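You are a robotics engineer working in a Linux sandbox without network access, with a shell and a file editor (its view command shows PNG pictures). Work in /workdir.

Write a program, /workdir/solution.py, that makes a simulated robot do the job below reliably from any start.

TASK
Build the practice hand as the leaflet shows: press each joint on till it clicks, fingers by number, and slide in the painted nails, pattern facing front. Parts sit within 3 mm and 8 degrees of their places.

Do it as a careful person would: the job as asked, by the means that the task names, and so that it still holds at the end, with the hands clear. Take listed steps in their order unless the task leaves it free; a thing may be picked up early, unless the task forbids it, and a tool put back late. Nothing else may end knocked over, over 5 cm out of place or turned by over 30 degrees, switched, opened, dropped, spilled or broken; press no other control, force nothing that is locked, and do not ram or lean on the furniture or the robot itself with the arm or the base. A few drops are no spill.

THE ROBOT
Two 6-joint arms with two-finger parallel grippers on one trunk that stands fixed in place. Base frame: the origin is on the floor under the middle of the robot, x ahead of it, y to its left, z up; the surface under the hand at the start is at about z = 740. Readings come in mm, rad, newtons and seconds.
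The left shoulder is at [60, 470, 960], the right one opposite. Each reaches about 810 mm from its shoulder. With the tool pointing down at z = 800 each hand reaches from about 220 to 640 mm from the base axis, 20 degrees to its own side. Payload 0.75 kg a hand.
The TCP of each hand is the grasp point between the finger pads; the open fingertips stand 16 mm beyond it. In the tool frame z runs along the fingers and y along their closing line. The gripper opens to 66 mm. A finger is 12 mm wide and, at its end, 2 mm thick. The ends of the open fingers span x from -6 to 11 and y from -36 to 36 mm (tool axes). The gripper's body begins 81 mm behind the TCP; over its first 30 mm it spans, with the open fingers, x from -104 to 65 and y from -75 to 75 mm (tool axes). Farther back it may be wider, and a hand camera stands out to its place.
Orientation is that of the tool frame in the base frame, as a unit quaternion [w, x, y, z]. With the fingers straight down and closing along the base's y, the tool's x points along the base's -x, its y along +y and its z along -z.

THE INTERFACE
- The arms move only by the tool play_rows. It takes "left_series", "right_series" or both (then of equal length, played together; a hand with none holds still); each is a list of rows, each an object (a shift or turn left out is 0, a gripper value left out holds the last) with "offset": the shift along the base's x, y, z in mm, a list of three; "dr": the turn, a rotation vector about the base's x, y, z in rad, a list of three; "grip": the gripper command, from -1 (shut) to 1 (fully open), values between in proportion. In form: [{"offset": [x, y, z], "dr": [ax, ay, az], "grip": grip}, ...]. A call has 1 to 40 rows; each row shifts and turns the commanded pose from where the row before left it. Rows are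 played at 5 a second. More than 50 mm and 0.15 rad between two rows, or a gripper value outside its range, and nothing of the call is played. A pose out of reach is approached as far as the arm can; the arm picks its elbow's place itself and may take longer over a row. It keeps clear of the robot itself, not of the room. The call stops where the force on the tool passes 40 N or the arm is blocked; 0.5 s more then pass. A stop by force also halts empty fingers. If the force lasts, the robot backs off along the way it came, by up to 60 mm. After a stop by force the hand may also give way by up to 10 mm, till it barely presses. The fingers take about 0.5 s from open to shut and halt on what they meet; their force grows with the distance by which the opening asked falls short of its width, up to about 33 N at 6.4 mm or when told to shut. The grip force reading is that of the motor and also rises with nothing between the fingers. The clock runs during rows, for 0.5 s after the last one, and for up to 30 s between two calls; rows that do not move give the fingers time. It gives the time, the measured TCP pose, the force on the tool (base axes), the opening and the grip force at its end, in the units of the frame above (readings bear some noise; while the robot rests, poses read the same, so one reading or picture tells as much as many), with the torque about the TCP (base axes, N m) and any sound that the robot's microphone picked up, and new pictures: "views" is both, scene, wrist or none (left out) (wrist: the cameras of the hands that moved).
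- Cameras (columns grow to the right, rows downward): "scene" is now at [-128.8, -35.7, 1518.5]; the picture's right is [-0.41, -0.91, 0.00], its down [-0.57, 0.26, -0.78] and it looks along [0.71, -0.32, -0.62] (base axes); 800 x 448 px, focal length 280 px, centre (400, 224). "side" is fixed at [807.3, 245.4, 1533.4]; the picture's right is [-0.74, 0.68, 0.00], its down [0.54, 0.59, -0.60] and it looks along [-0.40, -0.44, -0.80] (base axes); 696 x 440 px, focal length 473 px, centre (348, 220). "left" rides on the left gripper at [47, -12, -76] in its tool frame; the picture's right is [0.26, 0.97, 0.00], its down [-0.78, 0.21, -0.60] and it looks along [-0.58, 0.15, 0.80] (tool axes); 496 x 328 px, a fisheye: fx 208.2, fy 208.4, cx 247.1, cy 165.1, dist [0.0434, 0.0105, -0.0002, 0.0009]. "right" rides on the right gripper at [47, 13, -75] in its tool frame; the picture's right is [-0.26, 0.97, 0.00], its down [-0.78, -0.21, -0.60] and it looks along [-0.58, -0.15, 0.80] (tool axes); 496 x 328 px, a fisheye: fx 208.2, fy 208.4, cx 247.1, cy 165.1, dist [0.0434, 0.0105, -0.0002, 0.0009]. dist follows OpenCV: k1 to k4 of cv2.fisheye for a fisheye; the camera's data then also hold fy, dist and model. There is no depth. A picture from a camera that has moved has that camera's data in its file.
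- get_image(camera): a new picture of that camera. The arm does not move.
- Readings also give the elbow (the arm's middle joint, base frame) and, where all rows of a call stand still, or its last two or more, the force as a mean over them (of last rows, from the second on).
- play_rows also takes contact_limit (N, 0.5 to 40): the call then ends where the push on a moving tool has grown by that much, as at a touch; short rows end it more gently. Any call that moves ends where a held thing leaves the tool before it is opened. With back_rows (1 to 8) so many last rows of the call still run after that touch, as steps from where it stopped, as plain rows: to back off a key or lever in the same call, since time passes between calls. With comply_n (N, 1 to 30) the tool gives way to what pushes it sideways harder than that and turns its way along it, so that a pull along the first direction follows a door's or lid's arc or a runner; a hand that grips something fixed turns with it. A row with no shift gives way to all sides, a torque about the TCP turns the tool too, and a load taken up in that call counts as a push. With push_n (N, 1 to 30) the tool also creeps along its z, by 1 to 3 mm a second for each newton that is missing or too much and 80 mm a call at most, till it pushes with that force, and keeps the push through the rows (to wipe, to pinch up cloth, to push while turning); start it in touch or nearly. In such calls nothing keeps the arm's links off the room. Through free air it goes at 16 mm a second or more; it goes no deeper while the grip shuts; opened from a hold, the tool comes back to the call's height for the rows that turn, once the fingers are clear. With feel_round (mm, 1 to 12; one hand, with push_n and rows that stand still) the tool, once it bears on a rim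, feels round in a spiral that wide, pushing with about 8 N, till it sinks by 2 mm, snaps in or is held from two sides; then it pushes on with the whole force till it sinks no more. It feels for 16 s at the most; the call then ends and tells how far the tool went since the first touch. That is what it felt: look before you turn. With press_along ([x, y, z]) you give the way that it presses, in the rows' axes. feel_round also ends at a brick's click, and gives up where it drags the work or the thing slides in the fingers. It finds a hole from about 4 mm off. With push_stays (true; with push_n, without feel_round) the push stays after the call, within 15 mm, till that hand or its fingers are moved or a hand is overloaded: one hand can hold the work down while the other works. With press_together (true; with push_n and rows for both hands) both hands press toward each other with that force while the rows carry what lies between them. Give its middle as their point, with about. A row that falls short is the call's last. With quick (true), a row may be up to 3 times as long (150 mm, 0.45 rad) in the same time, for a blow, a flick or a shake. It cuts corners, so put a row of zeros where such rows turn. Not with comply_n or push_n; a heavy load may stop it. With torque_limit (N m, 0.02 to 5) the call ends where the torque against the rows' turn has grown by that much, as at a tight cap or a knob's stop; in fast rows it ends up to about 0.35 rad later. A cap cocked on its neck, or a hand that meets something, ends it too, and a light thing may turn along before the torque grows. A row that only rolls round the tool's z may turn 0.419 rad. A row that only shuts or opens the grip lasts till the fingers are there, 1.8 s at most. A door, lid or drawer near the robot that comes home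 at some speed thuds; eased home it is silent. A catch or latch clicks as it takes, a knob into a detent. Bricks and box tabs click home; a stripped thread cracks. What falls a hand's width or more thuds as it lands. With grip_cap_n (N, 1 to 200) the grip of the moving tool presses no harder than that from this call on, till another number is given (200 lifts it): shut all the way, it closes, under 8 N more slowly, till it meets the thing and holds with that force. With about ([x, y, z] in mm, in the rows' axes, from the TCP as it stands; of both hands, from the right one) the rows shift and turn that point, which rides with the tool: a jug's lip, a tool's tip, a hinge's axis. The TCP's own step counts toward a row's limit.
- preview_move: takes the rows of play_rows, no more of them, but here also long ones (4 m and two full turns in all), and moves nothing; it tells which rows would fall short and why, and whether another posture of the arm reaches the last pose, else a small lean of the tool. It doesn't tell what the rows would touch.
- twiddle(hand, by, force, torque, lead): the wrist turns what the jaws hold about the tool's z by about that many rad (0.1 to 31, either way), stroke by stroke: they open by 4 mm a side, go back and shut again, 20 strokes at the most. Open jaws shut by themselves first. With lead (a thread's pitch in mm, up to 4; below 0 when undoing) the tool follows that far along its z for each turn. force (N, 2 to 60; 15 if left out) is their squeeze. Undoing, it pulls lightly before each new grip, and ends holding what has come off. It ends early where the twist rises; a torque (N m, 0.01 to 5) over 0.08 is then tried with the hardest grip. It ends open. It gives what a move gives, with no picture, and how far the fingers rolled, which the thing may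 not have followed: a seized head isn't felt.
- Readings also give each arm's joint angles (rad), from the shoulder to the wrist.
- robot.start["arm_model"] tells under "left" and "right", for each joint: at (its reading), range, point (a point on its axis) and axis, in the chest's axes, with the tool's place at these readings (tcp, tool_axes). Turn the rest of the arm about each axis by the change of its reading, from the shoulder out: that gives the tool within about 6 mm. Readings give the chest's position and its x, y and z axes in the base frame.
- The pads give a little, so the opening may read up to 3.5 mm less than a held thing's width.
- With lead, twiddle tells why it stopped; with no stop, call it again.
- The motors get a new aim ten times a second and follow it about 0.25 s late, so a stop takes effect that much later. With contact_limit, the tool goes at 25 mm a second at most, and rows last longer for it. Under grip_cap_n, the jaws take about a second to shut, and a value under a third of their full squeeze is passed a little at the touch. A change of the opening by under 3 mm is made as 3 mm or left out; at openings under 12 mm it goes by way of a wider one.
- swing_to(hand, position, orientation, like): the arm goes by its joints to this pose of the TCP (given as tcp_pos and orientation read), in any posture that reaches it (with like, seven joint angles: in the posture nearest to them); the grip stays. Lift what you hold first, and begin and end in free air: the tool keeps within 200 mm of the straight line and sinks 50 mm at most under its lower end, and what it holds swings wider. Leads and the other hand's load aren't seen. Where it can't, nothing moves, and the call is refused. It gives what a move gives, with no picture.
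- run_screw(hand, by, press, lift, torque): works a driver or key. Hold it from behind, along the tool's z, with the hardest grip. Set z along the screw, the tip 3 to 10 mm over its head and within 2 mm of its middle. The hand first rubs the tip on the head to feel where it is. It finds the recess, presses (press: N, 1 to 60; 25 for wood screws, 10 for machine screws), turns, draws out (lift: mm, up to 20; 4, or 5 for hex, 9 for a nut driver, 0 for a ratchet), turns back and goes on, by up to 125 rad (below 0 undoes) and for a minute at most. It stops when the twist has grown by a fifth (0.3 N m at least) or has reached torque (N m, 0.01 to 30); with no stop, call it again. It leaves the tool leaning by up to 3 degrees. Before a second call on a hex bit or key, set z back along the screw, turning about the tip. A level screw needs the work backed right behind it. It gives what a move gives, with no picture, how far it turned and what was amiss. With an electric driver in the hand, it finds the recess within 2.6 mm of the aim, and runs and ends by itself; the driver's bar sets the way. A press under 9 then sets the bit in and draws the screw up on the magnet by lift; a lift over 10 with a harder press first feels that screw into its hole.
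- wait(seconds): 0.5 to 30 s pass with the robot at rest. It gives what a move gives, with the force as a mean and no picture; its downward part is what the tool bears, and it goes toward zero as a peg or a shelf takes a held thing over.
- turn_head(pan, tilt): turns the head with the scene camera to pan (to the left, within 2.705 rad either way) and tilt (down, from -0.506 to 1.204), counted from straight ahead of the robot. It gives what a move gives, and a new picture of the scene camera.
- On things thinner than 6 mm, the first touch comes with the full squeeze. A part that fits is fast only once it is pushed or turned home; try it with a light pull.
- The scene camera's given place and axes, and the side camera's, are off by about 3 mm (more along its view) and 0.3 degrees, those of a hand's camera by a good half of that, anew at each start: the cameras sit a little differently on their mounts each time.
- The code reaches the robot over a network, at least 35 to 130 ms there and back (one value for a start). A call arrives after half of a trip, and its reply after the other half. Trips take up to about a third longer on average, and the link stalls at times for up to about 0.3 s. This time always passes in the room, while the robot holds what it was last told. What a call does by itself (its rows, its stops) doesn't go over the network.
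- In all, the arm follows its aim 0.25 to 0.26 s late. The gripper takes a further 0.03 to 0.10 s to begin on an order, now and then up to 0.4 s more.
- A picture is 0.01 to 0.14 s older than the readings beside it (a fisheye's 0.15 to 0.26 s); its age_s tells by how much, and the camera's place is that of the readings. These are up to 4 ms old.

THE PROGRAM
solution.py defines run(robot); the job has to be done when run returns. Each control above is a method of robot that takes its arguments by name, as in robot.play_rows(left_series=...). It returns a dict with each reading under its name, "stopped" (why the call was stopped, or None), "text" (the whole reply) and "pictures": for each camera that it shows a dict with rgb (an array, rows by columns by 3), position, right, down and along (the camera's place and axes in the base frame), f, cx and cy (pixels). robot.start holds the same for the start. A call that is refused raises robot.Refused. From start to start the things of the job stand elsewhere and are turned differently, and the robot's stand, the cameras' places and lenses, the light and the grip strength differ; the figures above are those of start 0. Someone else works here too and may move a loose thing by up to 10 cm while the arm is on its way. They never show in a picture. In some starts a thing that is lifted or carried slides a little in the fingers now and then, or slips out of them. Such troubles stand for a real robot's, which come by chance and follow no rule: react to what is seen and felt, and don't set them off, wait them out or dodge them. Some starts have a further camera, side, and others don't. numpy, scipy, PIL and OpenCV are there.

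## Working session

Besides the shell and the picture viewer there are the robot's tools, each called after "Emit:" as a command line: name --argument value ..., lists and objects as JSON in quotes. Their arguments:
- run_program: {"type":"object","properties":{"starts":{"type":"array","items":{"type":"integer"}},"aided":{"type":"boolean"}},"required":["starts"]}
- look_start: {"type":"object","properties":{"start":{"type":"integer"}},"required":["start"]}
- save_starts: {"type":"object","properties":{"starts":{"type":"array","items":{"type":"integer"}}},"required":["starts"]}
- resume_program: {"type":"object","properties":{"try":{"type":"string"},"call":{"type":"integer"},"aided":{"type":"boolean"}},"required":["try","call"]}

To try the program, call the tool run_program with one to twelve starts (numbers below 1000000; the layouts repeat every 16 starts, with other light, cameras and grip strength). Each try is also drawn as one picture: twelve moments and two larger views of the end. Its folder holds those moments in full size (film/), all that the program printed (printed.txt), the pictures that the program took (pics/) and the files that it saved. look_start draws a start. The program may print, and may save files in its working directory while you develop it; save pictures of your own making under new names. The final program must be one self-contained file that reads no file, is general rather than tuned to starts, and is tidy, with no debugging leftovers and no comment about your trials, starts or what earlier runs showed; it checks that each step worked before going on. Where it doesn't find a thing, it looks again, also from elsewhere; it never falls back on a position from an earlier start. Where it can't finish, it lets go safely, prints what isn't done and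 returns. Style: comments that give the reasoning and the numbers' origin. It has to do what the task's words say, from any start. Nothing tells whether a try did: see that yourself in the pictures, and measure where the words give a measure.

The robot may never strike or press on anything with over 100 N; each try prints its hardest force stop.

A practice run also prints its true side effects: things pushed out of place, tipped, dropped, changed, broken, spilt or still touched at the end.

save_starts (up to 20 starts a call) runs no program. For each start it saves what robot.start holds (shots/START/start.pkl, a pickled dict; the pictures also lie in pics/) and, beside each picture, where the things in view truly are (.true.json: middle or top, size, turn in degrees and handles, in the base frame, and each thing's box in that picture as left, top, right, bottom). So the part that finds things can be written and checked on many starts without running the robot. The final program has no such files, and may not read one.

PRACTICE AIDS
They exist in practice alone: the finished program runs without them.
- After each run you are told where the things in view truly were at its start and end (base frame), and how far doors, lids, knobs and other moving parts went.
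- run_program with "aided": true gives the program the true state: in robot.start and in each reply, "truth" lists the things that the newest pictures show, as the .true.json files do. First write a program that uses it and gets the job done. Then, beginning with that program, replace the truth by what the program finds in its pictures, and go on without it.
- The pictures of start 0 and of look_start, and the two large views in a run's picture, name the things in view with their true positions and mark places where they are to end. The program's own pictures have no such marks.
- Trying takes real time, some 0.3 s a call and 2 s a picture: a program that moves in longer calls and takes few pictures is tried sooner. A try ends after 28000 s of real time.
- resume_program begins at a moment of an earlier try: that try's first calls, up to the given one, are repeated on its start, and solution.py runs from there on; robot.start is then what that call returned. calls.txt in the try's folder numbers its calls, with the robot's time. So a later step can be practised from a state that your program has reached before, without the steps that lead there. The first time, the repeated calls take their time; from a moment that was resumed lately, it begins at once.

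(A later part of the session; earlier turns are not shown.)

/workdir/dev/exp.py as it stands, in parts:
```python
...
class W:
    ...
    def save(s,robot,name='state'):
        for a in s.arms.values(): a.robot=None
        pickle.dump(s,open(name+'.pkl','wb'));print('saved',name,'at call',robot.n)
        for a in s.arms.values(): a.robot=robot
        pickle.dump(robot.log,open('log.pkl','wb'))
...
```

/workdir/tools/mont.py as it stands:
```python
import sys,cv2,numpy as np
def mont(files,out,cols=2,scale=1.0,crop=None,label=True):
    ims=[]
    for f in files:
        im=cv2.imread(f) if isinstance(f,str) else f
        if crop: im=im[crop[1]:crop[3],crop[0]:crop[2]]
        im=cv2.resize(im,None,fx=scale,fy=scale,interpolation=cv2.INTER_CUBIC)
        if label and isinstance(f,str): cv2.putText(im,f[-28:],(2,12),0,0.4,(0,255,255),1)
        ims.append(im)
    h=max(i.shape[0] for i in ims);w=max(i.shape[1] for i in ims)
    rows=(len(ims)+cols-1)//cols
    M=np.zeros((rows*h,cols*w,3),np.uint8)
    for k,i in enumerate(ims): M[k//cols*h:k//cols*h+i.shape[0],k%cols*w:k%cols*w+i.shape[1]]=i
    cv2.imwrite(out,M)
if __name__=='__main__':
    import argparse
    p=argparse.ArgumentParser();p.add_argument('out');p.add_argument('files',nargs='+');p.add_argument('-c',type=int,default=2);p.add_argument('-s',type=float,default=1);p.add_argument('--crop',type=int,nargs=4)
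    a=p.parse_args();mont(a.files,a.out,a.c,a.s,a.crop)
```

Emit:
run_program --starts '[100,101,102,103,104,105]'

```text
start 100: the program ran to its end; ended at 2117 s after 825 calls; force stops 0; side effects: none; picture: runs/062_start100/film.png
truly, at the start (base frame, mm): wrist cuff middle [499.0, 63.0, 759.0], turned 16.0 degrees; painted nail middle [605.0, -238.0, 769.0], turned -90.0 degrees; painted nail middle [605.0, -318.0, 769.0], turned -90.0 degrees; painted nail middle [605.0, -198.0, 769.0], turned -90.0 degrees; painted nail middle [605.0, -158.0, 769.0], turned -90.0 degrees; painted nail middle [605.0, -278.0, 769.0], turned -90.0 degrees; practice palm middle [588.0, 138.0, 795.0], turned -90.0 degrees; practice thumb middle [377.0, -273.0, 748.0], turned -173.0 degrees; practice fingertip middle [538.0, -158.0, 766.0], turned -90.0 degrees; practice finger middle [475.0, -158.0, 774.0], turned -90.0 degrees; practice fingertip middle [573.0, -209.0, 757.0], turned -146.0 degrees; practice finger middle [457.0, -321.0, 756.0], turned -19.0 degrees; practice fingertip middle [538.0, -238.0, 766.0], turned -90.0 degrees; practice finger middle [475.0, -198.0, 776.0], turned -90.0 degrees; practice fingertip middle [678.0, -248.0, 749.0], turned 14.0 degrees; practice finger middle [475.0, -238.0, 770.0], turned -90.0 degrees
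truly, at the end (base frame, mm): wrist cuff middle [543.0, -48.0, 777.0], turned -90.0 degrees; painted nail middle [605.0, -238.0, 769.0], turned -90.0 degrees; painted nail middle [605.0, -318.0, 769.0], turned -90.0 degrees; painted nail middle [605.0, -198.0, 769.0], turned -90.0 degrees; painted nail middle [605.0, -158.0, 769.0], turned -90.0 degrees; painted nail middle [605.0, -278.0, 769.0], turned -90.0 degrees; practice palm middle [405.0, -43.0, 758.0], turned 144.0 degrees; practice thumb middle [377.0, -273.0, 748.0], turned -173.0 degrees; practice fingertip middle [538.0, -158.0, 766.0], turned -90.0 degrees; practice finger middle [475.0, -158.0, 774.0], turned -90.0 degrees; practice fingertip middle [573.0, -209.0, 757.0], turned -146.0 degrees; practice finger middle [457.0, -321.0, 756.0], turned -19.0 degrees; practice fingertip middle [538.0, -238.0, 766.0], turned -90.0 degrees; practice finger middle [475.0, -198.0, 776.0], turned -90.0 degrees; practice fingertip middle [678.0, -248.0, 749.0], turned 14.0 degrees; practice finger middle [475.0, -238.0, 770.0], turned -90.0 degrees
Trouble: the left hand was stopped: stopped in row 11 (left hand): the held thing left the tool; the commanded pose is now the measured one
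Trouble: the palm was not found
Trouble: the palm was not found
Trouble: the palm was not found
Trouble: the palm was not found
Trouble: the palm was not found
Trouble: the palm was not found
Trouble: the palm was not found
Trouble: the palm was not found
Trouble: the palm was not found
Trouble: the palm was not found
Trouble: the palm was not found
Trouble: the palm could not be put on
Not done: palm, finger 1, finger 2, finger 3, finger 4, finger 5, tip 1, tip 5, tip 2, tip 4, tip 3, nail 1, nail 2, nail 4, nail 3, nail 5

start 101: the program ran to its end; ended at 2298 s after 1165 calls; force stops 0; side effects: none; picture: runs/062_start101/film.png
truly, at the start (base frame, mm): wrist cuff middle [477.0, 77.0, 759.0], turned 119.0 degrees; painted nail middle [605.0, -238.0, 769.0], turned -90.0 degrees; painted nail middle [605.0, -318.0, 769.0], turned -90.0 degrees; painted nail middle [605.0, -198.0, 769.0], turned -90.0 degrees; painted nail middle [605.0, -158.0, 769.0], turned -90.0 degrees; painted nail middle [605.0, -278.0, 769.0], turned -90.0 degrees; practice palm middle [588.0, 138.0, 795.0], turned -90.0 degrees; practice thumb middle [409.0, -309.0, 748.0], turned 82.0 degrees; practice fingertip middle [633.0, -223.0, 757.0], turned -10.0 degrees; practice finger middle [475.0, -158.0, 774.0], turned -90.0 degrees; practice fingertip middle [572.0, -202.0, 757.0], turned -49.0 degrees; practice finger middle [475.0, -318.0, 779.0], turned -90.0 degrees; practice fingertip middle [538.0, -238.0, 766.0], turned -90.0 degrees; practice finger middle [475.0, -198.0, 776.0], turned -90.0 degrees; practice fingertip middle [513.0, -378.0, 749.0], turned -39.0 degrees; practice finger middle [475.0, -238.0, 770.0], turned -90.0 degrees
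truly, at the end (base frame, mm): wrist cuff middle [545.0, -47.0, 777.0], turned -91.0 degrees; painted nail middle [544.0, 26.0, 902.0], turned -91.0 degrees; painted nail middle [543.0, -9.0, 951.0], turned -90.0 degrees; painted nail middle [542.0, -34.0, 960.0], turned -93.0 degrees; painted nail middle [541.0, -60.0, 955.0], turned -95.0 degrees; painted nail middle [539.0, -85.0, 942.0], turned -93.0 degrees; practice palm middle [546.0, -31.0, 835.0], turned -92.0 degrees; practice thumb middle [548.0, 26.0, 859.0], turned -90.0 degrees; practice fingertip middle [548.0, 26.0, 887.0], turned -90.0 degrees; practice finger middle [547.0, -9.0, 900.0], turned -92.0 degrees; practice fingertip middle [547.0, -9.0, 936.0], turned -90.0 degrees; practice finger middle [546.0, -34.0, 904.0], turned -93.0 degrees; practice fingertip middle [546.0, -34.0, 945.0], turned -94.0 degrees; practice finger middle [545.0, -60.0, 902.0], turned -93.0 degrees; practice fingertip middle [545.0, -60.0, 940.0], turned -96.0 degrees; practice finger middle [543.0, -85.0, 895.0], turned -94.0 degrees
Trouble: the tip is not where it was
The hand is built.

start 102: the program ran to its end; ended at 2320 s after 1190 calls; force stops 0; side effects: none; picture: runs/062_start102/film.png
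truly, at the start (base frame, mm): wrist cuff middle [476.0, 83.0, 759.0], turned 138.0 degrees; painted nail middle [605.0, -238.0, 769.0], turned -90.0 degrees; painted nail middle [605.0, -318.0, 769.0], turned -90.0 degrees; painted nail middle [605.0, -198.0, 769.0], turned -90.0 degrees; painted nail middle [605.0, -158.0, 769.0], turned -90.0 degrees; painted nail middle [605.0, -278.0, 769.0], turned -90.0 degrees; practice palm middle [588.0, 138.0, 795.0], turned -90.0 degrees; practice thumb middle [398.0, -291.0, 748.0], turned -13.0 degrees; practice fingertip middle [629.0, -181.0, 757.0], turned -15.0 degrees; practice finger middle [475.0, -158.0, 774.0], turned -90.0 degrees; practice fingertip middle [459.0, -47.0, 757.0], turned 97.0 degrees; practice finger middle [475.0, -318.0, 779.0], turned -90.0 degrees; practice fingertip middle [518.0, -129.0, 757.0], turned 180.0 degrees; practice finger middle [475.0, -198.0, 776.0], turned -90.0 degrees; practice fingertip middle [636.0, -271.0, 757.0], turned -141.0 degrees; practice finger middle [475.0, -238.0, 770.0], turned -90.0 degrees
truly, at the end (base frame, mm): wrist cuff middle [540.0, -49.0, 777.0], turned -88.0 degrees; painted nail middle [534.0, 24.0, 902.0], turned -87.0 degrees; painted nail middle [535.0, -12.0, 951.0], turned -90.0 degrees; painted nail middle [535.0, -37.0, 960.0], turned -91.0 degrees; painted nail middle [537.0, -62.0, 955.0], turned -90.0 degrees; painted nail middle [537.0, -88.0, 942.0], turned -88.0 degrees; practice palm middle [540.0, -34.0, 835.0], turned -88.0 degrees; practice thumb middle [538.0, 24.0, 859.0], turned -88.0 degrees; practice fingertip middle [537.0, 24.0, 887.0], turned -87.0 degrees; practice finger middle [539.0, -11.0, 900.0], turned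 -86.0 degrees; practice fingertip middle [539.0, -11.0, 936.0], turned -90.0 degrees; practice finger middle [540.0, -37.0, 904.0], turned -89.0 degrees; practice fingertip middle [539.0, -37.0, 945.0], turned -90.0 degrees; practice finger middle [541.0, -62.0, 902.0], turned -88.0 degrees; practice fingertip middle [541.0, -62.0, 940.0], turned -89.0 degrees; practice finger middle [541.0, -87.0, 895.0], turned -88.0 degrees
Trouble: the palm is not where it was
Trouble: the tip is not where it was
The hand is built.

start 103: the program ran to its end; ended at 2314 s after 1230 calls; force stops 0; side effects: none; picture: runs/062_start103/film.png
truly, at the start (base frame, mm): wrist cuff middle [462.0, 126.0, 759.0], turned 112.0 degrees; painted nail middle [605.0, -238.0, 769.0], turned -90.0 degrees; painted nail middle [605.0, -318.0, 769.0], turned -90.0 degrees; painted nail middle [605.0, -278.0, 769.0], turned -90.0 degrees; practice palm middle [588.0, 138.0, 795.0], turned -90.0 degrees; practice thumb middle [423.0, -317.0, 751.0], turned -132.0 degrees; practice fingertip middle [638.0, -193.0, 757.0], turned 164.0 degrees; practice finger middle [475.0, -158.0, 774.0], turned -90.0 degrees; practice fingertip middle [518.0, -237.0, 757.0], turned 42.0 degrees; practice finger middle [475.0, -318.0, 779.0], turned -90.0 degrees; practice fingertip middle [458.0, -105.0, 757.0], turned -144.0 degrees; practice finger middle [475.0, -198.0, 776.0], turned -90.0 degrees; practice fingertip middle [575.0, -327.0, 757.0], turned -40.0 degrees; practice finger middle [475.0, -238.0, 770.0], turned -90.0 degrees; practice fingertip middle [712.0, -326.0, 749.0], turned -70.0 degrees; purple towel middle [642.0, -501.0, 761.0], its own corners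 [[657.0, -490.0, 747.0], [753.0, -580.0, 750.0], [614.0, -609.0, 815.0], [540.0, -407.0, 801.0]], 40% lying open
truly, at the end (base frame, mm): wrist cuff middle [545.0, -48.0, 777.0], turned -89.0 degrees; painted nail middle [543.0, 25.0, 902.0], turned -92.0 degrees; painted nail middle [542.0, -10.0, 951.0], turned -92.0 degrees; painted nail middle [542.0, -35.0, 960.0], turned -94.0 degrees; painted nail middle [541.0, -61.0, 955.0], turned -94.0 degrees; painted nail middle [539.0, -87.0, 942.0], turned -91.0 degrees; practice palm middle [545.0, -33.0, 835.0], turned -92.0 degrees; practice thumb middle [547.0, 25.0, 859.0], turned -91.0 degrees; practice fingertip middle [547.0, 25.0, 887.0], turned -91.0 degrees; practice finger middle [546.0, -10.0, 900.0], turned -91.0 degrees; practice fingertip middle [546.0, -10.0, 936.0], turned -93.0 degrees; practice finger middle [545.0, -36.0, 904.0], turned -94.0 degrees; practice fingertip middle [545.0, -36.0, 945.0], turned -95.0 degrees; practice finger middle [544.0, -61.0, 902.0], turned -91.0 degrees; practice fingertip middle [544.0, -61.0, 940.0], turned -94.0 degrees; practice finger middle [543.0, -86.0, 895.0], turned -93.0 degrees
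The hand is built.

start 104: the program ran to its end; ended at 2191 s after 1134 calls; force stops 0; side effects: none; picture: runs/062_start104/film.png
truly, at the start (base frame, mm): wrist cuff middle [485.0, 155.0, 759.0], turned 166.0 degrees; painted nail middle [605.0, -238.0, 769.0], turned -90.0 degrees; painted nail middle [605.0, -198.0, 769.0], turned -90.0 degrees; painted nail middle [605.0, -158.0, 769.0], turned -90.0 degrees; painted nail middle [605.0, -278.0, 769.0], turned -90.0 degrees; practice palm middle [588.0, 138.0, 795.0], turned -90.0 degrees; practice thumb middle [458.0, -363.0, 748.0], turned 130.0 degrees; practice fingertip middle [581.0, -202.0, 757.0], turned 1.0 degrees; practice finger middle [475.0, -158.0, 774.0], turned -90.0 degrees; practice fingertip middle [560.0, -162.0, 757.0], turned 41.0 degrees; practice finger middle [475.0, -318.0, 779.0], turned -90.0 degrees; practice fingertip middle [518.0, 50.0, 757.0], turned 162.0 degrees; practice finger middle [475.0, -198.0, 776.0], turned -90.0 degrees; practice fingertip middle [688.0, -198.0, 749.0], turned -179.0 degrees; practice finger middle [475.0, -238.0, 770.0], turned -90.0 degrees; practice fingertip middle [560.0, -278.0, 757.0], turned -116.0 degrees
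truly, at the end (base frame, mm): wrist cuff middle [543.0, -48.0, 777.0], turned -85.0 degrees; painted nail middle [535.0, 24.0, 902.0], turned -87.0 degrees; painted nail middle [537.0, -11.0, 951.0], turned -88.0 degrees; painted nail middle [539.0, -36.0, 960.0], turned -88.0 degrees; painted nail middle [541.0, -61.0, 955.0], turned -90.0 degrees; painted nail middle [541.0, -87.0, 942.0], turned -90.0 degrees; practice palm middle [542.0, -33.0, 835.0], turned -87.0 degrees; practice thumb middle [539.0, 24.0, 859.0], turned -85.0 degrees; practice fingertip middle [539.0, 24.0, 887.0], turned -86.0 degrees; practice finger middle [541.0, -10.0, 900.0], turned -86.0 degrees; practice fingertip middle [541.0, -11.0, 936.0], turned -87.0 degrees; practice finger middle [543.0, -36.0, 904.0], turned -88.0 degrees; practice fingertip middle [543.0, -36.0, 945.0], turned -88.0 degrees; practice finger middle [544.0, -61.0, 902.0], turned -86.0 degrees; practice fingertip middle [544.0, -61.0, 940.0], turned -89.0 degrees; practice finger middle [545.0, -87.0, 895.0], turned -87.0 degrees
The hand is built.

start 105: the program ran to its end; ended at 2197 s after 1133 calls; force stops 0; side effects: none; picture: runs/062_start105/film.png
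truly, at the start (base frame, mm): wrist cuff middle [488.0, 122.0, 759.0], turned -90.0 degrees; painted nail middle [605.0, -238.0, 769.0], turned -90.0 degrees; painted nail middle [605.0, -198.0, 769.0], turned -90.0 degrees; painted nail middle [605.0, -158.0, 769.0], turned -90.0 degrees; practice palm middle [588.0, 138.0, 795.0], turned -90.0 degrees; practice thumb middle [407.0, -312.0, 748.0], turned 5.0 degrees; practice fingertip middle [583.0, 41.0, 757.0], turned 43.0 degrees; practice finger middle [475.0, -158.0, 774.0], turned -90.0 degrees; practice fingertip middle [559.0, -176.0, 757.0], turned -170.0 degrees; practice finger middle [475.0, -318.0, 779.0], turned -90.0 degrees; practice fingertip middle [538.0, -238.0, 766.0], turned -90.0 degrees; practice finger middle [475.0, -198.0, 776.0], turned -90.0 degrees; practice fingertip middle [504.0, -388.0, 749.0], turned 74.0 degrees; practice finger middle [475.0, -238.0, 770.0], turned -90.0 degrees; practice fingertip middle [694.0, -276.0, 749.0], turned 50.0 degrees; practice stand middle [543.0, -48.0, 778.0], turned -90.0 degrees
truly, at the end (base frame, mm): wrist cuff middle [544.0, -47.0, 777.0], turned -88.0 degrees; painted nail middle [537.0, 26.0, 902.0], turned -89.0 degrees; painted nail middle [538.0, -9.0, 951.0], turned -90.0 degrees; painted nail middle [539.0, -34.0, 960.0], turned -91.0 degrees; painted nail middle [541.0, -60.0, 955.0], turned -89.0 degrees; painted nail middle [542.0, -85.0, 942.0], turned -91.0 degrees; practice palm middle [543.0, -31.0, 835.0], turned -87.0 degrees; practice thumb middle [541.0, 26.0, 859.0], turned -87.0 degrees; practice fingertip middle [541.0, 26.0, 887.0], turned -88.0 degrees; practice finger middle [542.0, -9.0, 900.0], turned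 -86.0 degrees; practice fingertip middle [542.0, -9.0, 936.0], turned -90.0 degrees; practice finger middle [544.0, -34.0, 904.0], turned -88.0 degrees; practice fingertip middle [543.0, -34.0, 945.0], turned -91.0 degrees; practice finger middle [545.0, -60.0, 902.0], turned -88.0 degrees; practice fingertip middle [545.0, -60.0, 940.0], turned -89.0 degrees; practice finger middle [546.0, -85.0, 895.0], turned -89.0 degrees
Trouble: the cuff is not where it was
The hand is built.
```

View /workdir/runs/062_start100/film.png

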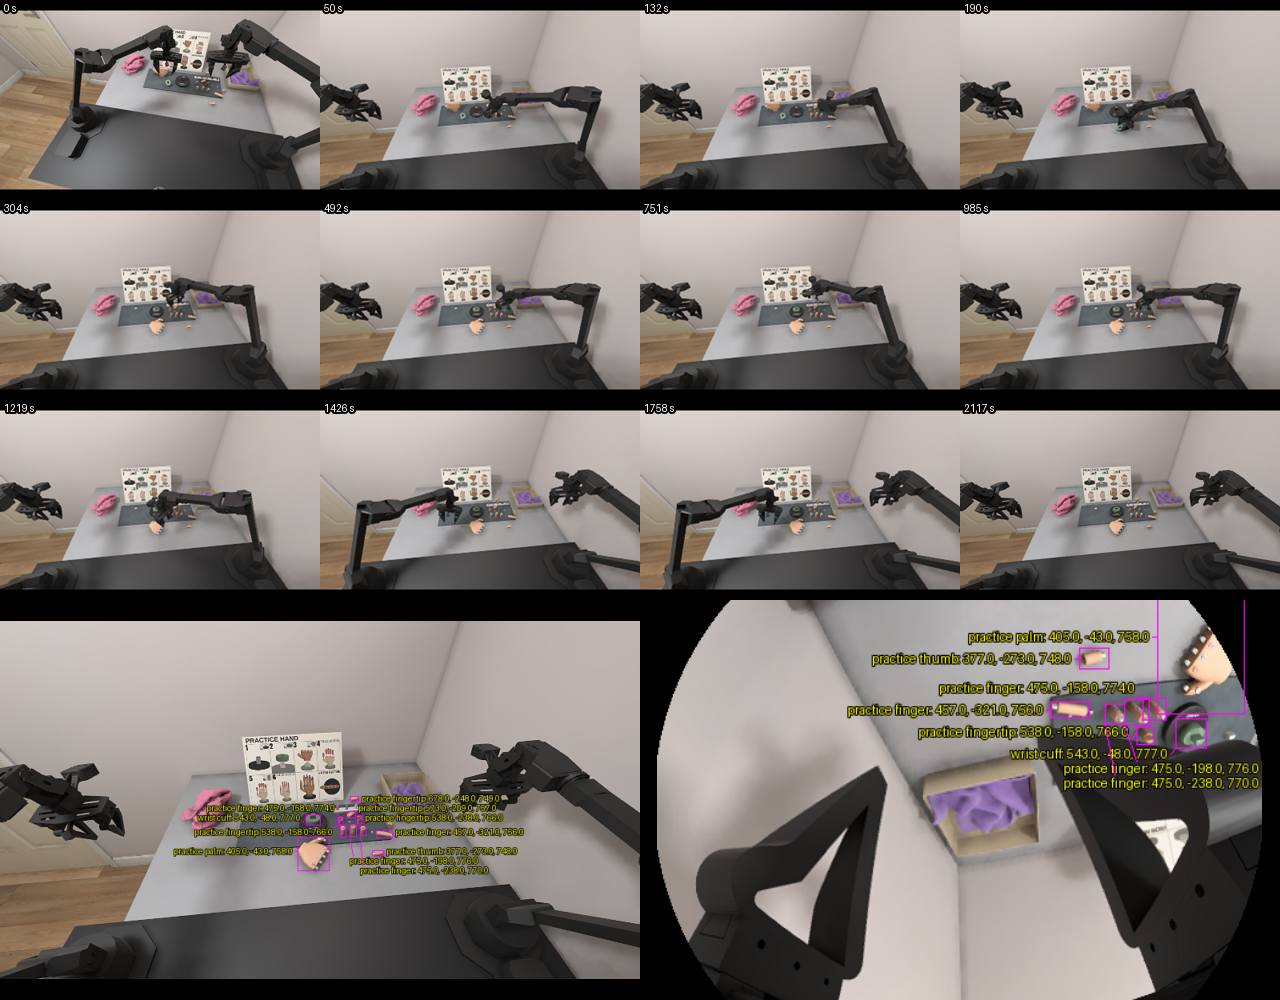

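```bash
cd /workdir; ls runs/062_start100 | head; ls runs/062_start100/pics | wc -l; sed -n 60,140p runs/062_start100/calls.txt | cut -c1-200
```

```text
calls.txt
film
film.png
pics
printed.txt
solution.py
720
60 172.6 s play_rows
61 174.3 s play_rows
62 179.4 s play_rows
63 184.0 s play_rows
64 184.8 s play_rows
65 187.2 s play_rows
66 188.6 s play_rows
67 190.1 s play_rows
68 191.5 s play_rows
69 193.0 s play_rows
70 194.8 s play_rows
71 195.5 s play_rows
72 198.3 s play_rows
73 199.1 s play_rows
74 200.9 s play_rows
75 205.7 s play_rows
76 206.4 s play_rows
77 207.2 s play_rows
78 208.9 s play_rows
79 210.2 s play_rows
80 211.6 s play_rows
81 213.2 s play_rows
82 214.7 s play_rows
83 215.5 s play_rows
84 216.2 s play_rows
85 217.9 s play_rows
86 219.3 s play_rows
87 220.8 s play_rows
88 222.6 s play_rows
89 224.2 s play_rows
90 225.7 s play_rows
91 227.3 s play_rows
92 228.8 s play_rows
93 230.4 s play_rows
94 231.9 s play_rows
95 233.5 s play_rows
96 235.0 s play_rows
97 236.8 s play_rows
98 237.5 s play_rows
99 239.4 s play_rows
100 244.1 s play_rows
101 250.9 s play_rows
102 251.7 s play_rows
103 254.3 s play_rows
104 255.9 s play_rows
105 257.2 s play_rows
106 258.6 s play_rows
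107 260.1 s play_rows
108 262.1 s play_rows
109 262.8 s play_rows
110 265.6 s play_rows
111 266.8 s play_rows
112 268.1 s play_rows
113 274.7 s play_rows
114 275.5 s play_rows
115 278.5 s play_rows
116 279.2 s play_rows
117 282.5 s play_rows
118 283.2 s play_rows
119 287.7 s play_rows
120 292.2 s play_rows
121 293.0 s play_rows
122 303.5 s play_rows
123 304.4 s play_rows
124 307.2 s play_rows
125 308.0 s play_rows
126 312.0 s play_rows
127 312.8 s play_rows
128 317.7 s play_rows
129 318.4 s play_rows
130 322.3 s play_rows
131 323.0 s play_rows
132 326.3 s play_rows
133 327.0 s play_rows
134 330.9 s play_rows
135 331.6 s play_rows
136 334.9 s play_rows
137 335.6 s play_rows
138 341.7 s play_rows
139 342.4 s play_rows
140 346.1 s play_rows
```

```bash
cd /workdir; ls runs/062_start100/pics | grep png | sed -n 25,60p | tr '\n' ' '; python - <<'EOF'
from PIL import Image,ImageDraw
import glob
F=[f for f in sorted(glob.glob('/workdir/runs/062_start100/pics/*.png')) if 100<=int(f.split('/')[-1][:3])<=135][:12]
W=Image.new('RGB',(496*4,328*3))
for i,f in enumerate(F):
    im=Image.open(f).convert('RGB');ImageDraw.Draw(im).text((3,3),f.split('/')[-1],fill='yellow');W.paste(im,(496*(i%4),328*(i//4)))
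W.save('/workdir/v/a.png')
EOF
cat runs/062_start100/pics/114_*.json
```

```text
062_left.png 071_left.png 073_left.png 084_right.png 092_right.png 094_right.png 098_left.png 099_right.png 106_left.png 107_right.png 123_left.png 128_left.png 135_left.png 141_left.png 143_left.png 146_left.png 149_right.png 152_right.png 154_right.png 156_right.png 158_right.png 161_right.png 163_right.png 165_right.png 167_right.png 170_right.png 173_left.png 175_left.png 177_left.png 180_left.png 182_left.png 184_left.png 186_left.png 190_right.png 192_right.png 194_right.png cat: 'runs/062_start100/pics/114_*.json': No such file or directory
```

View /workdir/v/a.png

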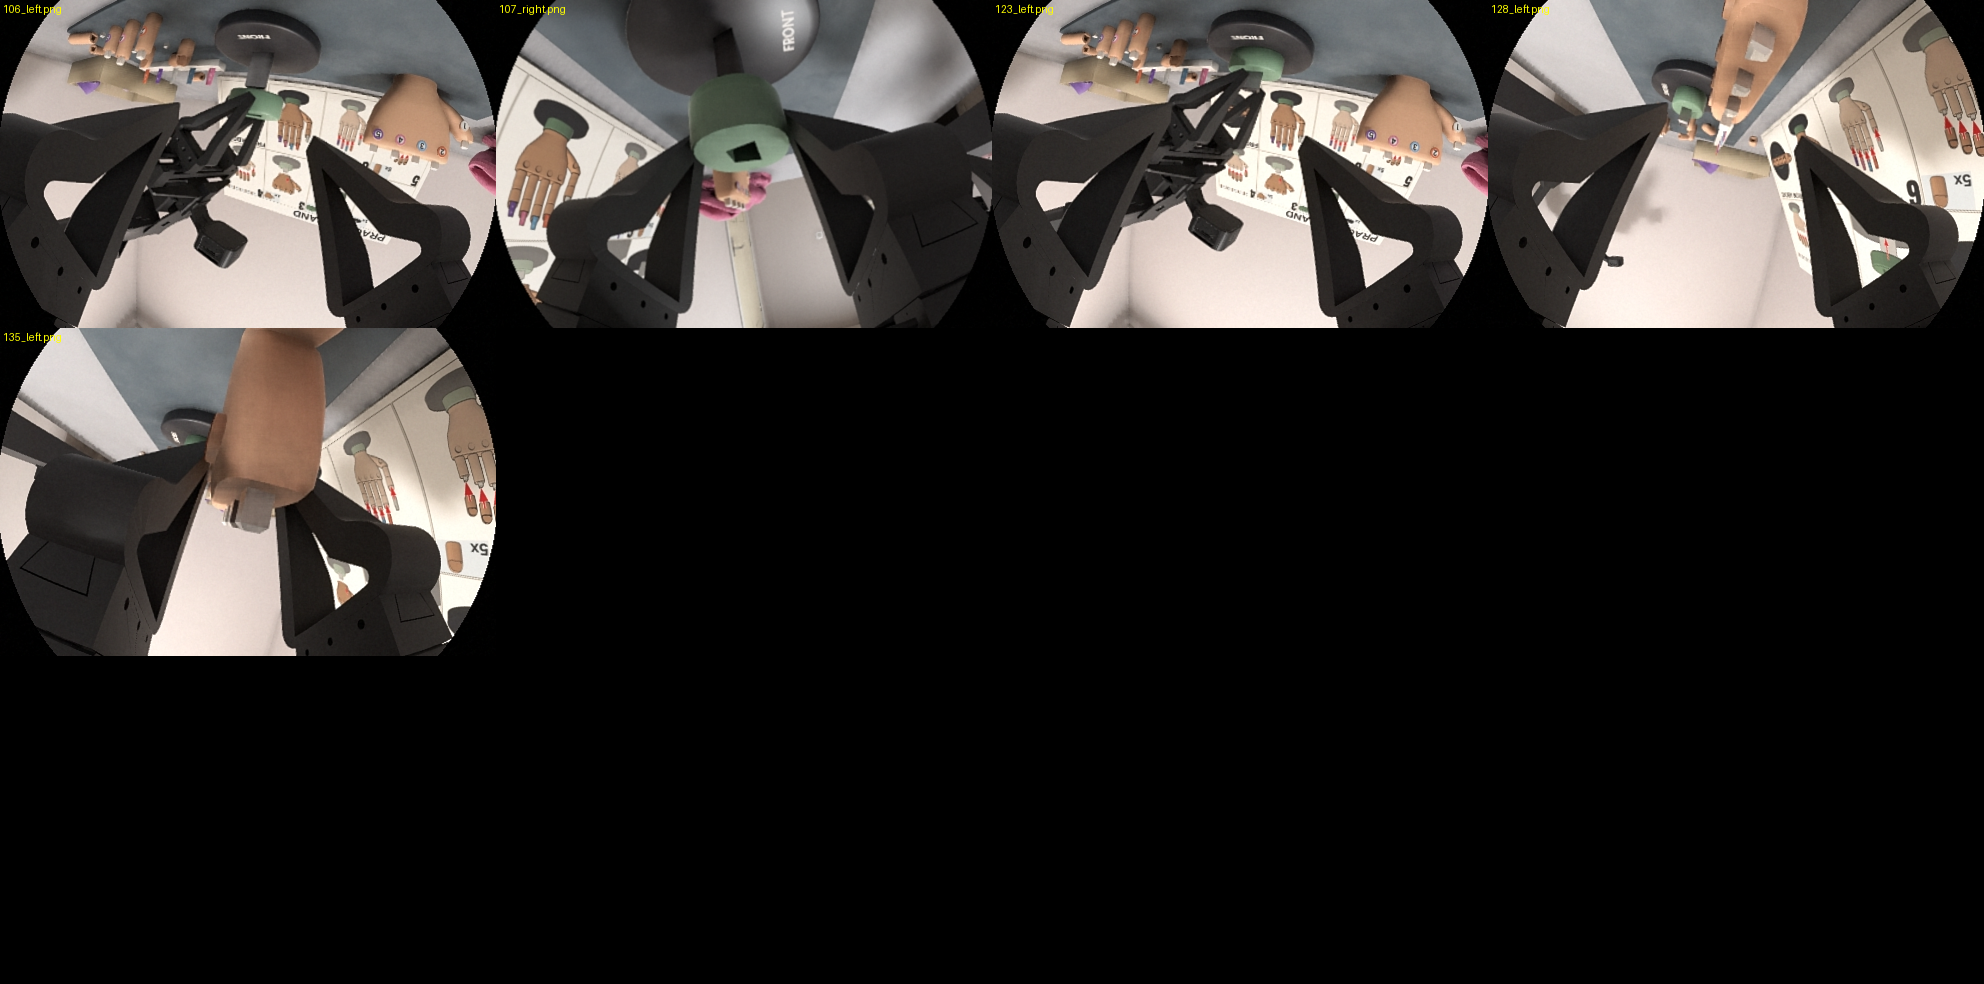

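```bash
cd /workdir; python - <<'EOF'
from PIL import Image,ImageDraw
import glob
F=[f for f in sorted(glob.glob('/workdir/runs/062_start100/pics/*.png')) if 136<=int(f.split('/')[-1].split('_')[0])<=200][:16]
W=Image.new('RGB',(496*4,328*4))
for i,f in enumerate(F):
    im=Image.open(f).convert('RGB');ImageDraw.Draw(im).text((3,3),f.split('/')[-1],fill='yellow');W.paste(im,(496*(i%4),328*(i//4)))
W.save('/workdir/v/a.png')
EOF
cat runs/062_start100/pics/141_*.json; grep -l "palm" runs/*/notes.txt | xargs grep -H "found palm" | grep lying | head
```

```text
{"position": [299.8, 62.6, 961.0], "right": [-0.2663, 0.9633, 0.0331], "down": [0.6775, 0.1627, 0.7173], "along": [0.6856, 0.2135, -0.6959], "f": 208.2, "cx": 247.1, "cy": 165.1, "fy": 208.4, "dist": [0.0434, 0.0105, -0.0002, 0.0009], "model": "fisheye", "age_s": 0.204}
```

View /workdir/v/a.png

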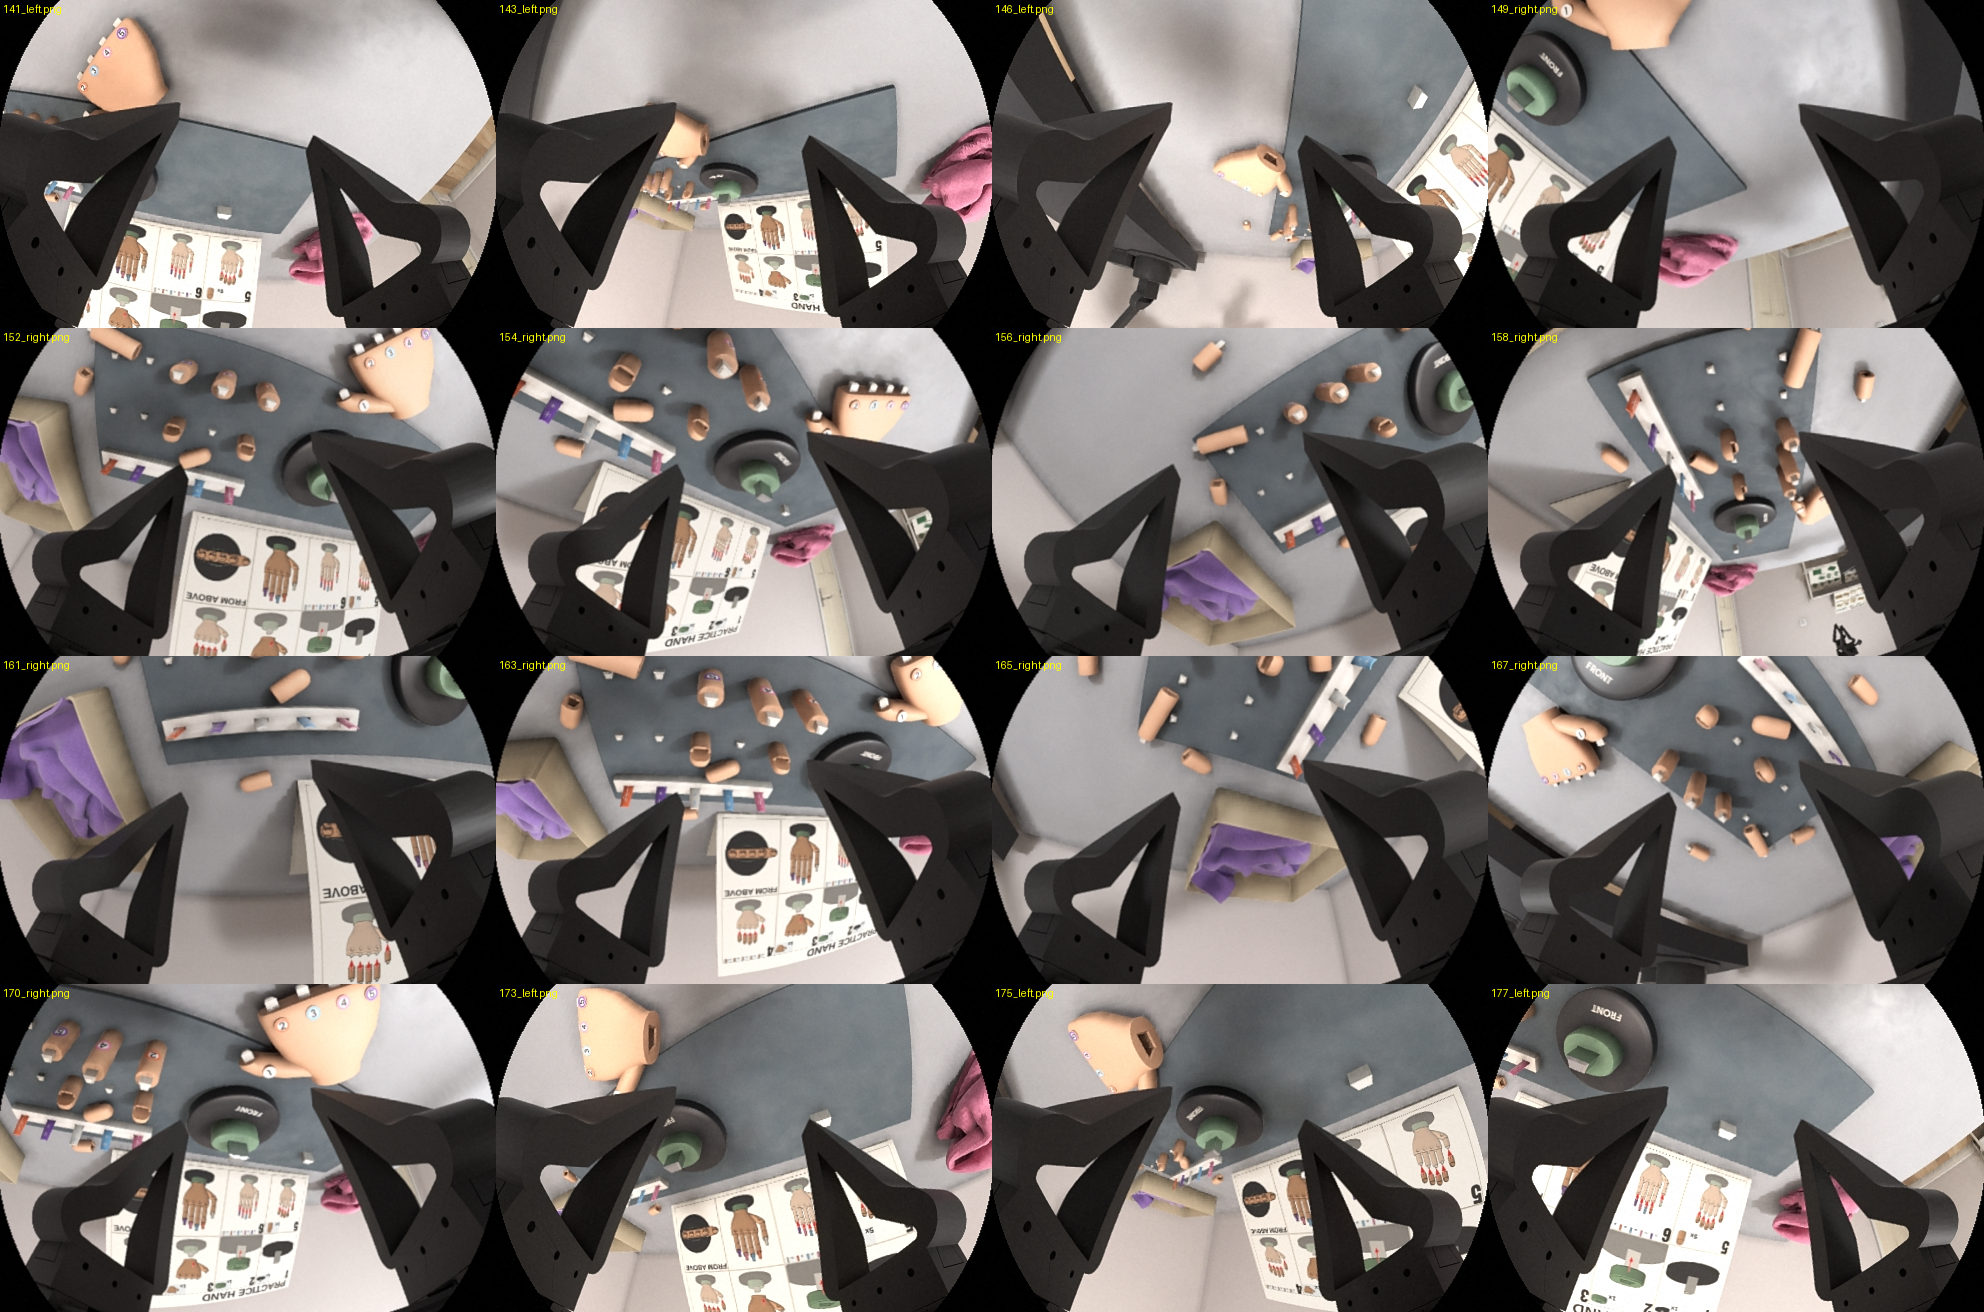

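```bash
cd /workdir; cat dev/dbg.py | head -60; cat dev/off.py; cat dev/n.sh; python - <<'EOF'
import pickle,glob
print(glob.glob('/workdir/shots/*')[:30])
EOF
```

```text
import sys,pickle,time,json,os,glob
sys.path.insert(0,'/workdir/dev');sys.path.insert(0,'/workdir/tools')
from sol import *
import sol
from mont import mont
np.set_printoptions(precision=2,suppress=True,linewidth=220)
class Spy:
    def __init__(s,robot): s._r=robot;s.start=robot.start;s.Refused=robot.Refused;s.n=0;s.log=[];s.truth=None;s.t=0
    def __getattr__(s,k):
        if k.startswith('__'): raise AttributeError(k)
        def f(**kw):
            t=time.time();r=getattr(s._r,k)(**kw);s.n+=1;s.t+=time.time()-t
            ex=[l for l in r['text'].split('\n') if l and not l.startswith(('left_','right_','time_s','chest','head','left joints','right joints','truth','stops so far'))]
            ex=[l[:110] for l in ex if not l.startswith('pictures')]
            if ex or r.get('stopped'): print(f'   [{s.n}] TEXT',ex)
            if r.get('truth'): s.truth=r['truth']
            s.log.append((s.n,k,kw,{a:b for a,b in r.items() if a!='pictures'}));return r
        return f
def draw(view,bodies,scale=2,box=None,gap=3.):
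    im=cv2.resize((255*(view.image[:,:,::-1]/255)**.8).astype(np.uint8),None,fx=scale,fy=scale,interpolation=cv2.INTER_CUBIC)
    S=view.outline(bodies,gap) if bodies else None
    if S:
        off,w=view.find_edges(S,2)
        for u,o,ww in zip(S['pixel'],off,w):
            col=(0,255,0) if abs(o)<.6 and ww>0 else (0,0,255) if ww>0 else (255,100,0)
            cv2.circle(im,tuple(np.round(((u+.5)*scale-.5)*4).astype(int)),3 if scale<4 else 5,col,-1,cv2.LINE_AA,2)
    if box is not None:
        p=int(200*scale);im=np.pad(im,((p,p),(p,p),(0,0)));b=[int(x*scale)+p for x in box];im=im[b[1]:b[3],b[0]:b[2]]
    return np.ascontiguousarray(im[::-1,::-1]) if view.fisheye is not None else im
def truth_of(start):
    th={}
    for f in glob.glob(f'/workdir/shots/{start%16}/pics/*.true.json'):
        for t in json.load(open(f))['things']: th[(t['name'],tuple(t['centre']))]=t
    return list(th.values())
def pic_file(path):
    p=json.load(open(path[:-4]+'.json'));p={k:(np.array(v) if isinstance(v,list) else v) for k,v in p.items()};p['rgb']=cv2.imread(path)[:,:,::-1].copy();return p
"""offline access to a run's traces"""
from rig import *
class N: n=0
import collections;CASTS=collections.defaultdict(list)
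R[0]=N;sol.note=lambda *a:print(*[fmt(t) for t in a]);Search.told=lambda s,spot,J:print('   spot',spot,spotline(J))
def stream(path):
    out=[]
    with open('/workdir/runs/'+path,'rb') as f:
        while True:
            try: out.append(pickle.load(f))
            except EOFError: return out
def body(name,M):
    if name[:3]=='jaw': b=Frame(M,None,jaw_shapes(int(name[3:])))
    elif name in('board','stand'): b=Frame(M,None,{'board':board_shapes,'stand':stand_shapes}[name]())
    else:
        k=name.split();b=Part(k[0],int(k[1]) if k[1:] else 0);b.pose=M
    b.name=name;return b
def views(run,entry):
    B=[body(n,M) for n,M,f in entry[2][0][2]];fitted=[b for b,(n,M,f) in zip(B,entry[2][0][2]) if f]
    V=[]
    for file,cam,_ in entry[2]:
        v=View(pic_file('/workdir/runs/%s/%s'%(run,picname(run,file))),Frame(cam),B,tints(run)[file[-6]=='h']);v.file=file;V.append(v)
    return V,fitted
@functools.lru_cache(None)
def tints(run):
    s=load_state(run+'/'+sorted(x for x in os.listdir('/workdir/runs/'+run) if x[0]=='s' and x.endswith('pkl'))[0]);return s.arms[1].tints,s.arms[0].tints
@functools.lru_cache(None)
def picmap(run):
    C=[n for n,k,kw,r in stream(run+'/calls.pkl') if kw.get('views') or k in('turn_head','get_image')]
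    F=sorted((f for f in os.listdir('/workdir/runs/%s/pics'%run) if f.endswith('.png') and f[:4]!='000_'),key=lambda f:int(f.split('_')[0]))
    return dict(zip(C[::-1],F[::-1])) if len(C)<=len(F) else dict(zip(C,F))
def picname(run,file): return 'pics/'+picmap(run)[int(file.split('/')[1].split('_')[0])]
def sights(run,a,b):
    S=[]
    for e in stream(run+'/trace.pkl'):
        if a<=e[0]<=b and e[1]=='look' and len(e[2])==1:
            (v,),_=views(run,e);S.append(Sight(v,v.bodies[:2],v.bodies[-4:],CASTS[v.file[-6:]]));S[-1].file=v.file
    return S
def show(run,calls,out='/workdir/v/a.png',tag=None,scale=2,cols=2,zoom=None,name=None):
    I=[]
    for e in stream(run+'/trace.pkl'):
        if e[0] in calls and tag in(None,e[1]):
            V,F=views(run,e)
            for v in V:
                if zoom:
                    near=lambda b:norm(b.pose[:3,3]-v.bodies[-4+2*('left' in V[-1].file)*0].pose[:3,3]);C=[b for b in v.bodies if b.name==name] or F[-1:];b=max(C,key=lambda b:b.pose[2,3]);u=v.pixels(apply(b.pose,[(0,0,8)]))[0];im=draw(v,F,scale,(u[0]-zoom,u[1]-zoom,u[0]+zoom,u[1]+zoom),2.)
                else: im=draw(v,F,scale)
                cv2.putText(im,'%d %s'%(e[0],e[1]),(2,12),0,.45,(0,255,255),1);I.append(im)
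    mont(I,out,cols)
if __name__=='__main__':
    import argparse
    p=argparse.ArgumentParser();p.add_argument('run');p.add_argument('calls',type=int,nargs='+');p.add_argument('-t');p.add_argument('-n');p.add_argument('-s',type=float,default=1.5);p.add_argument('-c',type=int,default=2);p.add_argument('-z',type=int)
    a=p.parse_args();show(a.run,a.calls,tag=a.t,scale=a.s,cols=a.c,zoom=a.z,name=a.n)
#!/bin/bash
# n.sh run from to [all]
awk -v a=$2 -v b=$3 -F'[][]' '$2>=a && $2<=b' /workdir/runs/$1/notes.txt | { if [ -z "$4" ]; then grep -v "^\[[0-9]*\]    \(look\|spot\|locate\)" ; else cat; fi; } | sed 's/  */ /g; s/\[ /[/g; s/ \]/]/g' | cut -c1-190
['/workdir/shots/3', '/workdir/shots/8', '/workdir/shots/5', '/workdir/shots/9', '/workdir/shots/2', '/workdir/shots/11', '/workdir/shots/13', '/workdir/shots/6', '/workdir/shots/14', '/workdir/shots/7', '/workdir/shots/0', '/workdir/shots/10', '/workdir/shots/15', '/workdir/shots/12', '/workdir/shots/4', '/workdir/shots/1']
```

```bash
cd /workdir; grep -H "left the tool" runs/*/notes.txt | cut -c1-170 | head -30; grep -H -A12 "left the tool" runs/*/notes.txt | grep -i "found" | cut -c1-150 | head -20; cat runs/062_start100/pics/000_left.json; ls runs/062_start100/pics | head -8
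```

```text
runs/044_start20/notes.txt:[905] TEXT ['heard: thud', 'stopped in row 4 (right hand): the held thing left the tool; the commanded pose is now the measured one'] stopped i
runs/044_start20/notes.txt:[905] TROUBLE the right hand was stopped: stopped in row 4 (right hand): the held thing left the tool; the commanded pose is now the measured o
runs/045_start24/notes.txt:[795] TEXT ['stopped in row 12 (right hand): the held thing left the tool; the commanded pose is now the measured one'] stopped in row 12 (righ
runs/045_start24/notes.txt:[795] TROUBLE the right hand was stopped: stopped in row 12 (right hand): the held thing left the tool; the commanded pose is now the measured 
runs/047_start24/notes.txt:[228] TEXT ['stopped in row 3 (right hand): the held thing left the tool; the commanded pose is now the measured one'] stopped in row 3 (right 
runs/048_start24/notes.txt:[278] TEXT ['stopped in row 4 (right hand): the held thing left the tool; the commanded pose is now the measured one'] stopped in row 4 (right 
runs/050_start21/notes.txt:[839] TEXT ['stopped in row 10 (right hand): the held thing left the tool; the commanded pose is now the measured one'] stopped in row 10 (righ
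runs/050_start21/notes.txt:[839] TROUBLE the right hand was stopped: stopped in row 10 (right hand): the held thing left the tool; the commanded pose is now the measured 
runs/050_start22/notes.txt:[1094] TEXT ['stopped in row 4 (left hand): the held thing left the tool; the commanded pose is now the measured one'] stopped in row 4 (left h
runs/050_start22/notes.txt:[1094] TROUBLE the left hand was stopped: stopped in row 4 (left hand): the held thing left the tool; the commanded pose is now the measured on
runs/052_start32/notes.txt:[643] TEXT ['stopped in row 20 (right hand): the held thing left the tool; the commanded pose is now the measured one'] stopped in row 20 (righ
runs/052_start32/notes.txt:[643] TROUBLE the right hand was stopped: stopped in row 20 (right hand): the held thing left the tool; the commanded pose is now the measured 
runs/053_start34/notes.txt:[772] TEXT ['stopped in row 3 (left hand): the held thing left the tool; the commanded pose is now the measured one'] stopped in row 3 (left ha
runs/053_start34/notes.txt:[772] TROUBLE the left hand was stopped: stopped in row 3 (left hand): the held thing left the tool; the commanded pose is now the measured one
runs/055_start39/notes.txt:[870] TEXT ['stopped in row 5 (right hand): the held thing left the tool; the commanded pose is now the measured one'] stopped in row 5 (right 
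runs/055_start39/notes.txt:[870] TROUBLE the right hand was stopped: stopped in row 5 (right hand): the held thing left the tool; the commanded pose is now the measured o
runs/058_start45/notes.txt:[725] TEXT ['stopped in row 6 (left hand): the held thing left the tool; the commanded pose is now the measured one'] stopped in row 6 (left ha
runs/058_start45/notes.txt:[725] TROUBLE the left hand was stopped: stopped in row 6 (left hand): the held thing left the tool; the commanded pose is now the measured one
runs/060_start36/notes.txt:[571] TEXT ['stopped in row 5 (right hand): the held thing left the tool; the commanded pose is now the measured one'] stopped in row 5 (right 
runs/060_start36/notes.txt:[571] TROUBLE the right hand was stopped: stopped in row 5 (right hand): the held thing left the tool; the commanded pose is now the measured o
runs/061_start61/notes.txt:[135] TEXT ['stopped in row 5 (right hand): the held thing left the tool; the commanded pose is now the measured one'] stopped in row 5 (right 
runs/061_start61/notes.txt:[135] TROUBLE the right hand was stopped: stopped in row 5 (right hand): the held thing left the tool; the commanded pose is now the measured o
runs/045_start24/notes.txt-[805] found tip [ 272.8 -144.4  748.6] lying
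runs/052_start32/notes.txt-[654] found tip [ 381.  -175.5  748.2] lying
runs/053_start34/notes.txt-[784] found tip [416.6 -51.8 748.1] lying
runs/055_start39/notes.txt-[881] found tip [ 391.2 -255.9  748.2] lying
runs/058_start45/notes.txt-[735] found tip [550.5  87.9 758. ] lying
runs/060_start36/notes.txt-[581] found tip [ 507.2 -219.1  756.8] lying
runs/061_start61/notes.txt-[146] found palm [405.1 -58.9 781.7]
{"position": [300.9, 47.8, 1097.3], "right": [-0.2492, 0.9682, 0.0231], "down": [0.7851, 0.188, 0.5903], "along": [0.5671, 0.1652, -0.8069], "f": 208.2, "cx": 247.1, "cy": 165.1, "fy": 208.4, "dist": [0.0434, 0.0105, -0.0002, 0.0009], "model": "fisheye", "age_s": 0.184}000_left.json
000_left.png
000_right.json
000_right.png
000_scene.json
000_scene.png
000_side.json
000_side.png
```

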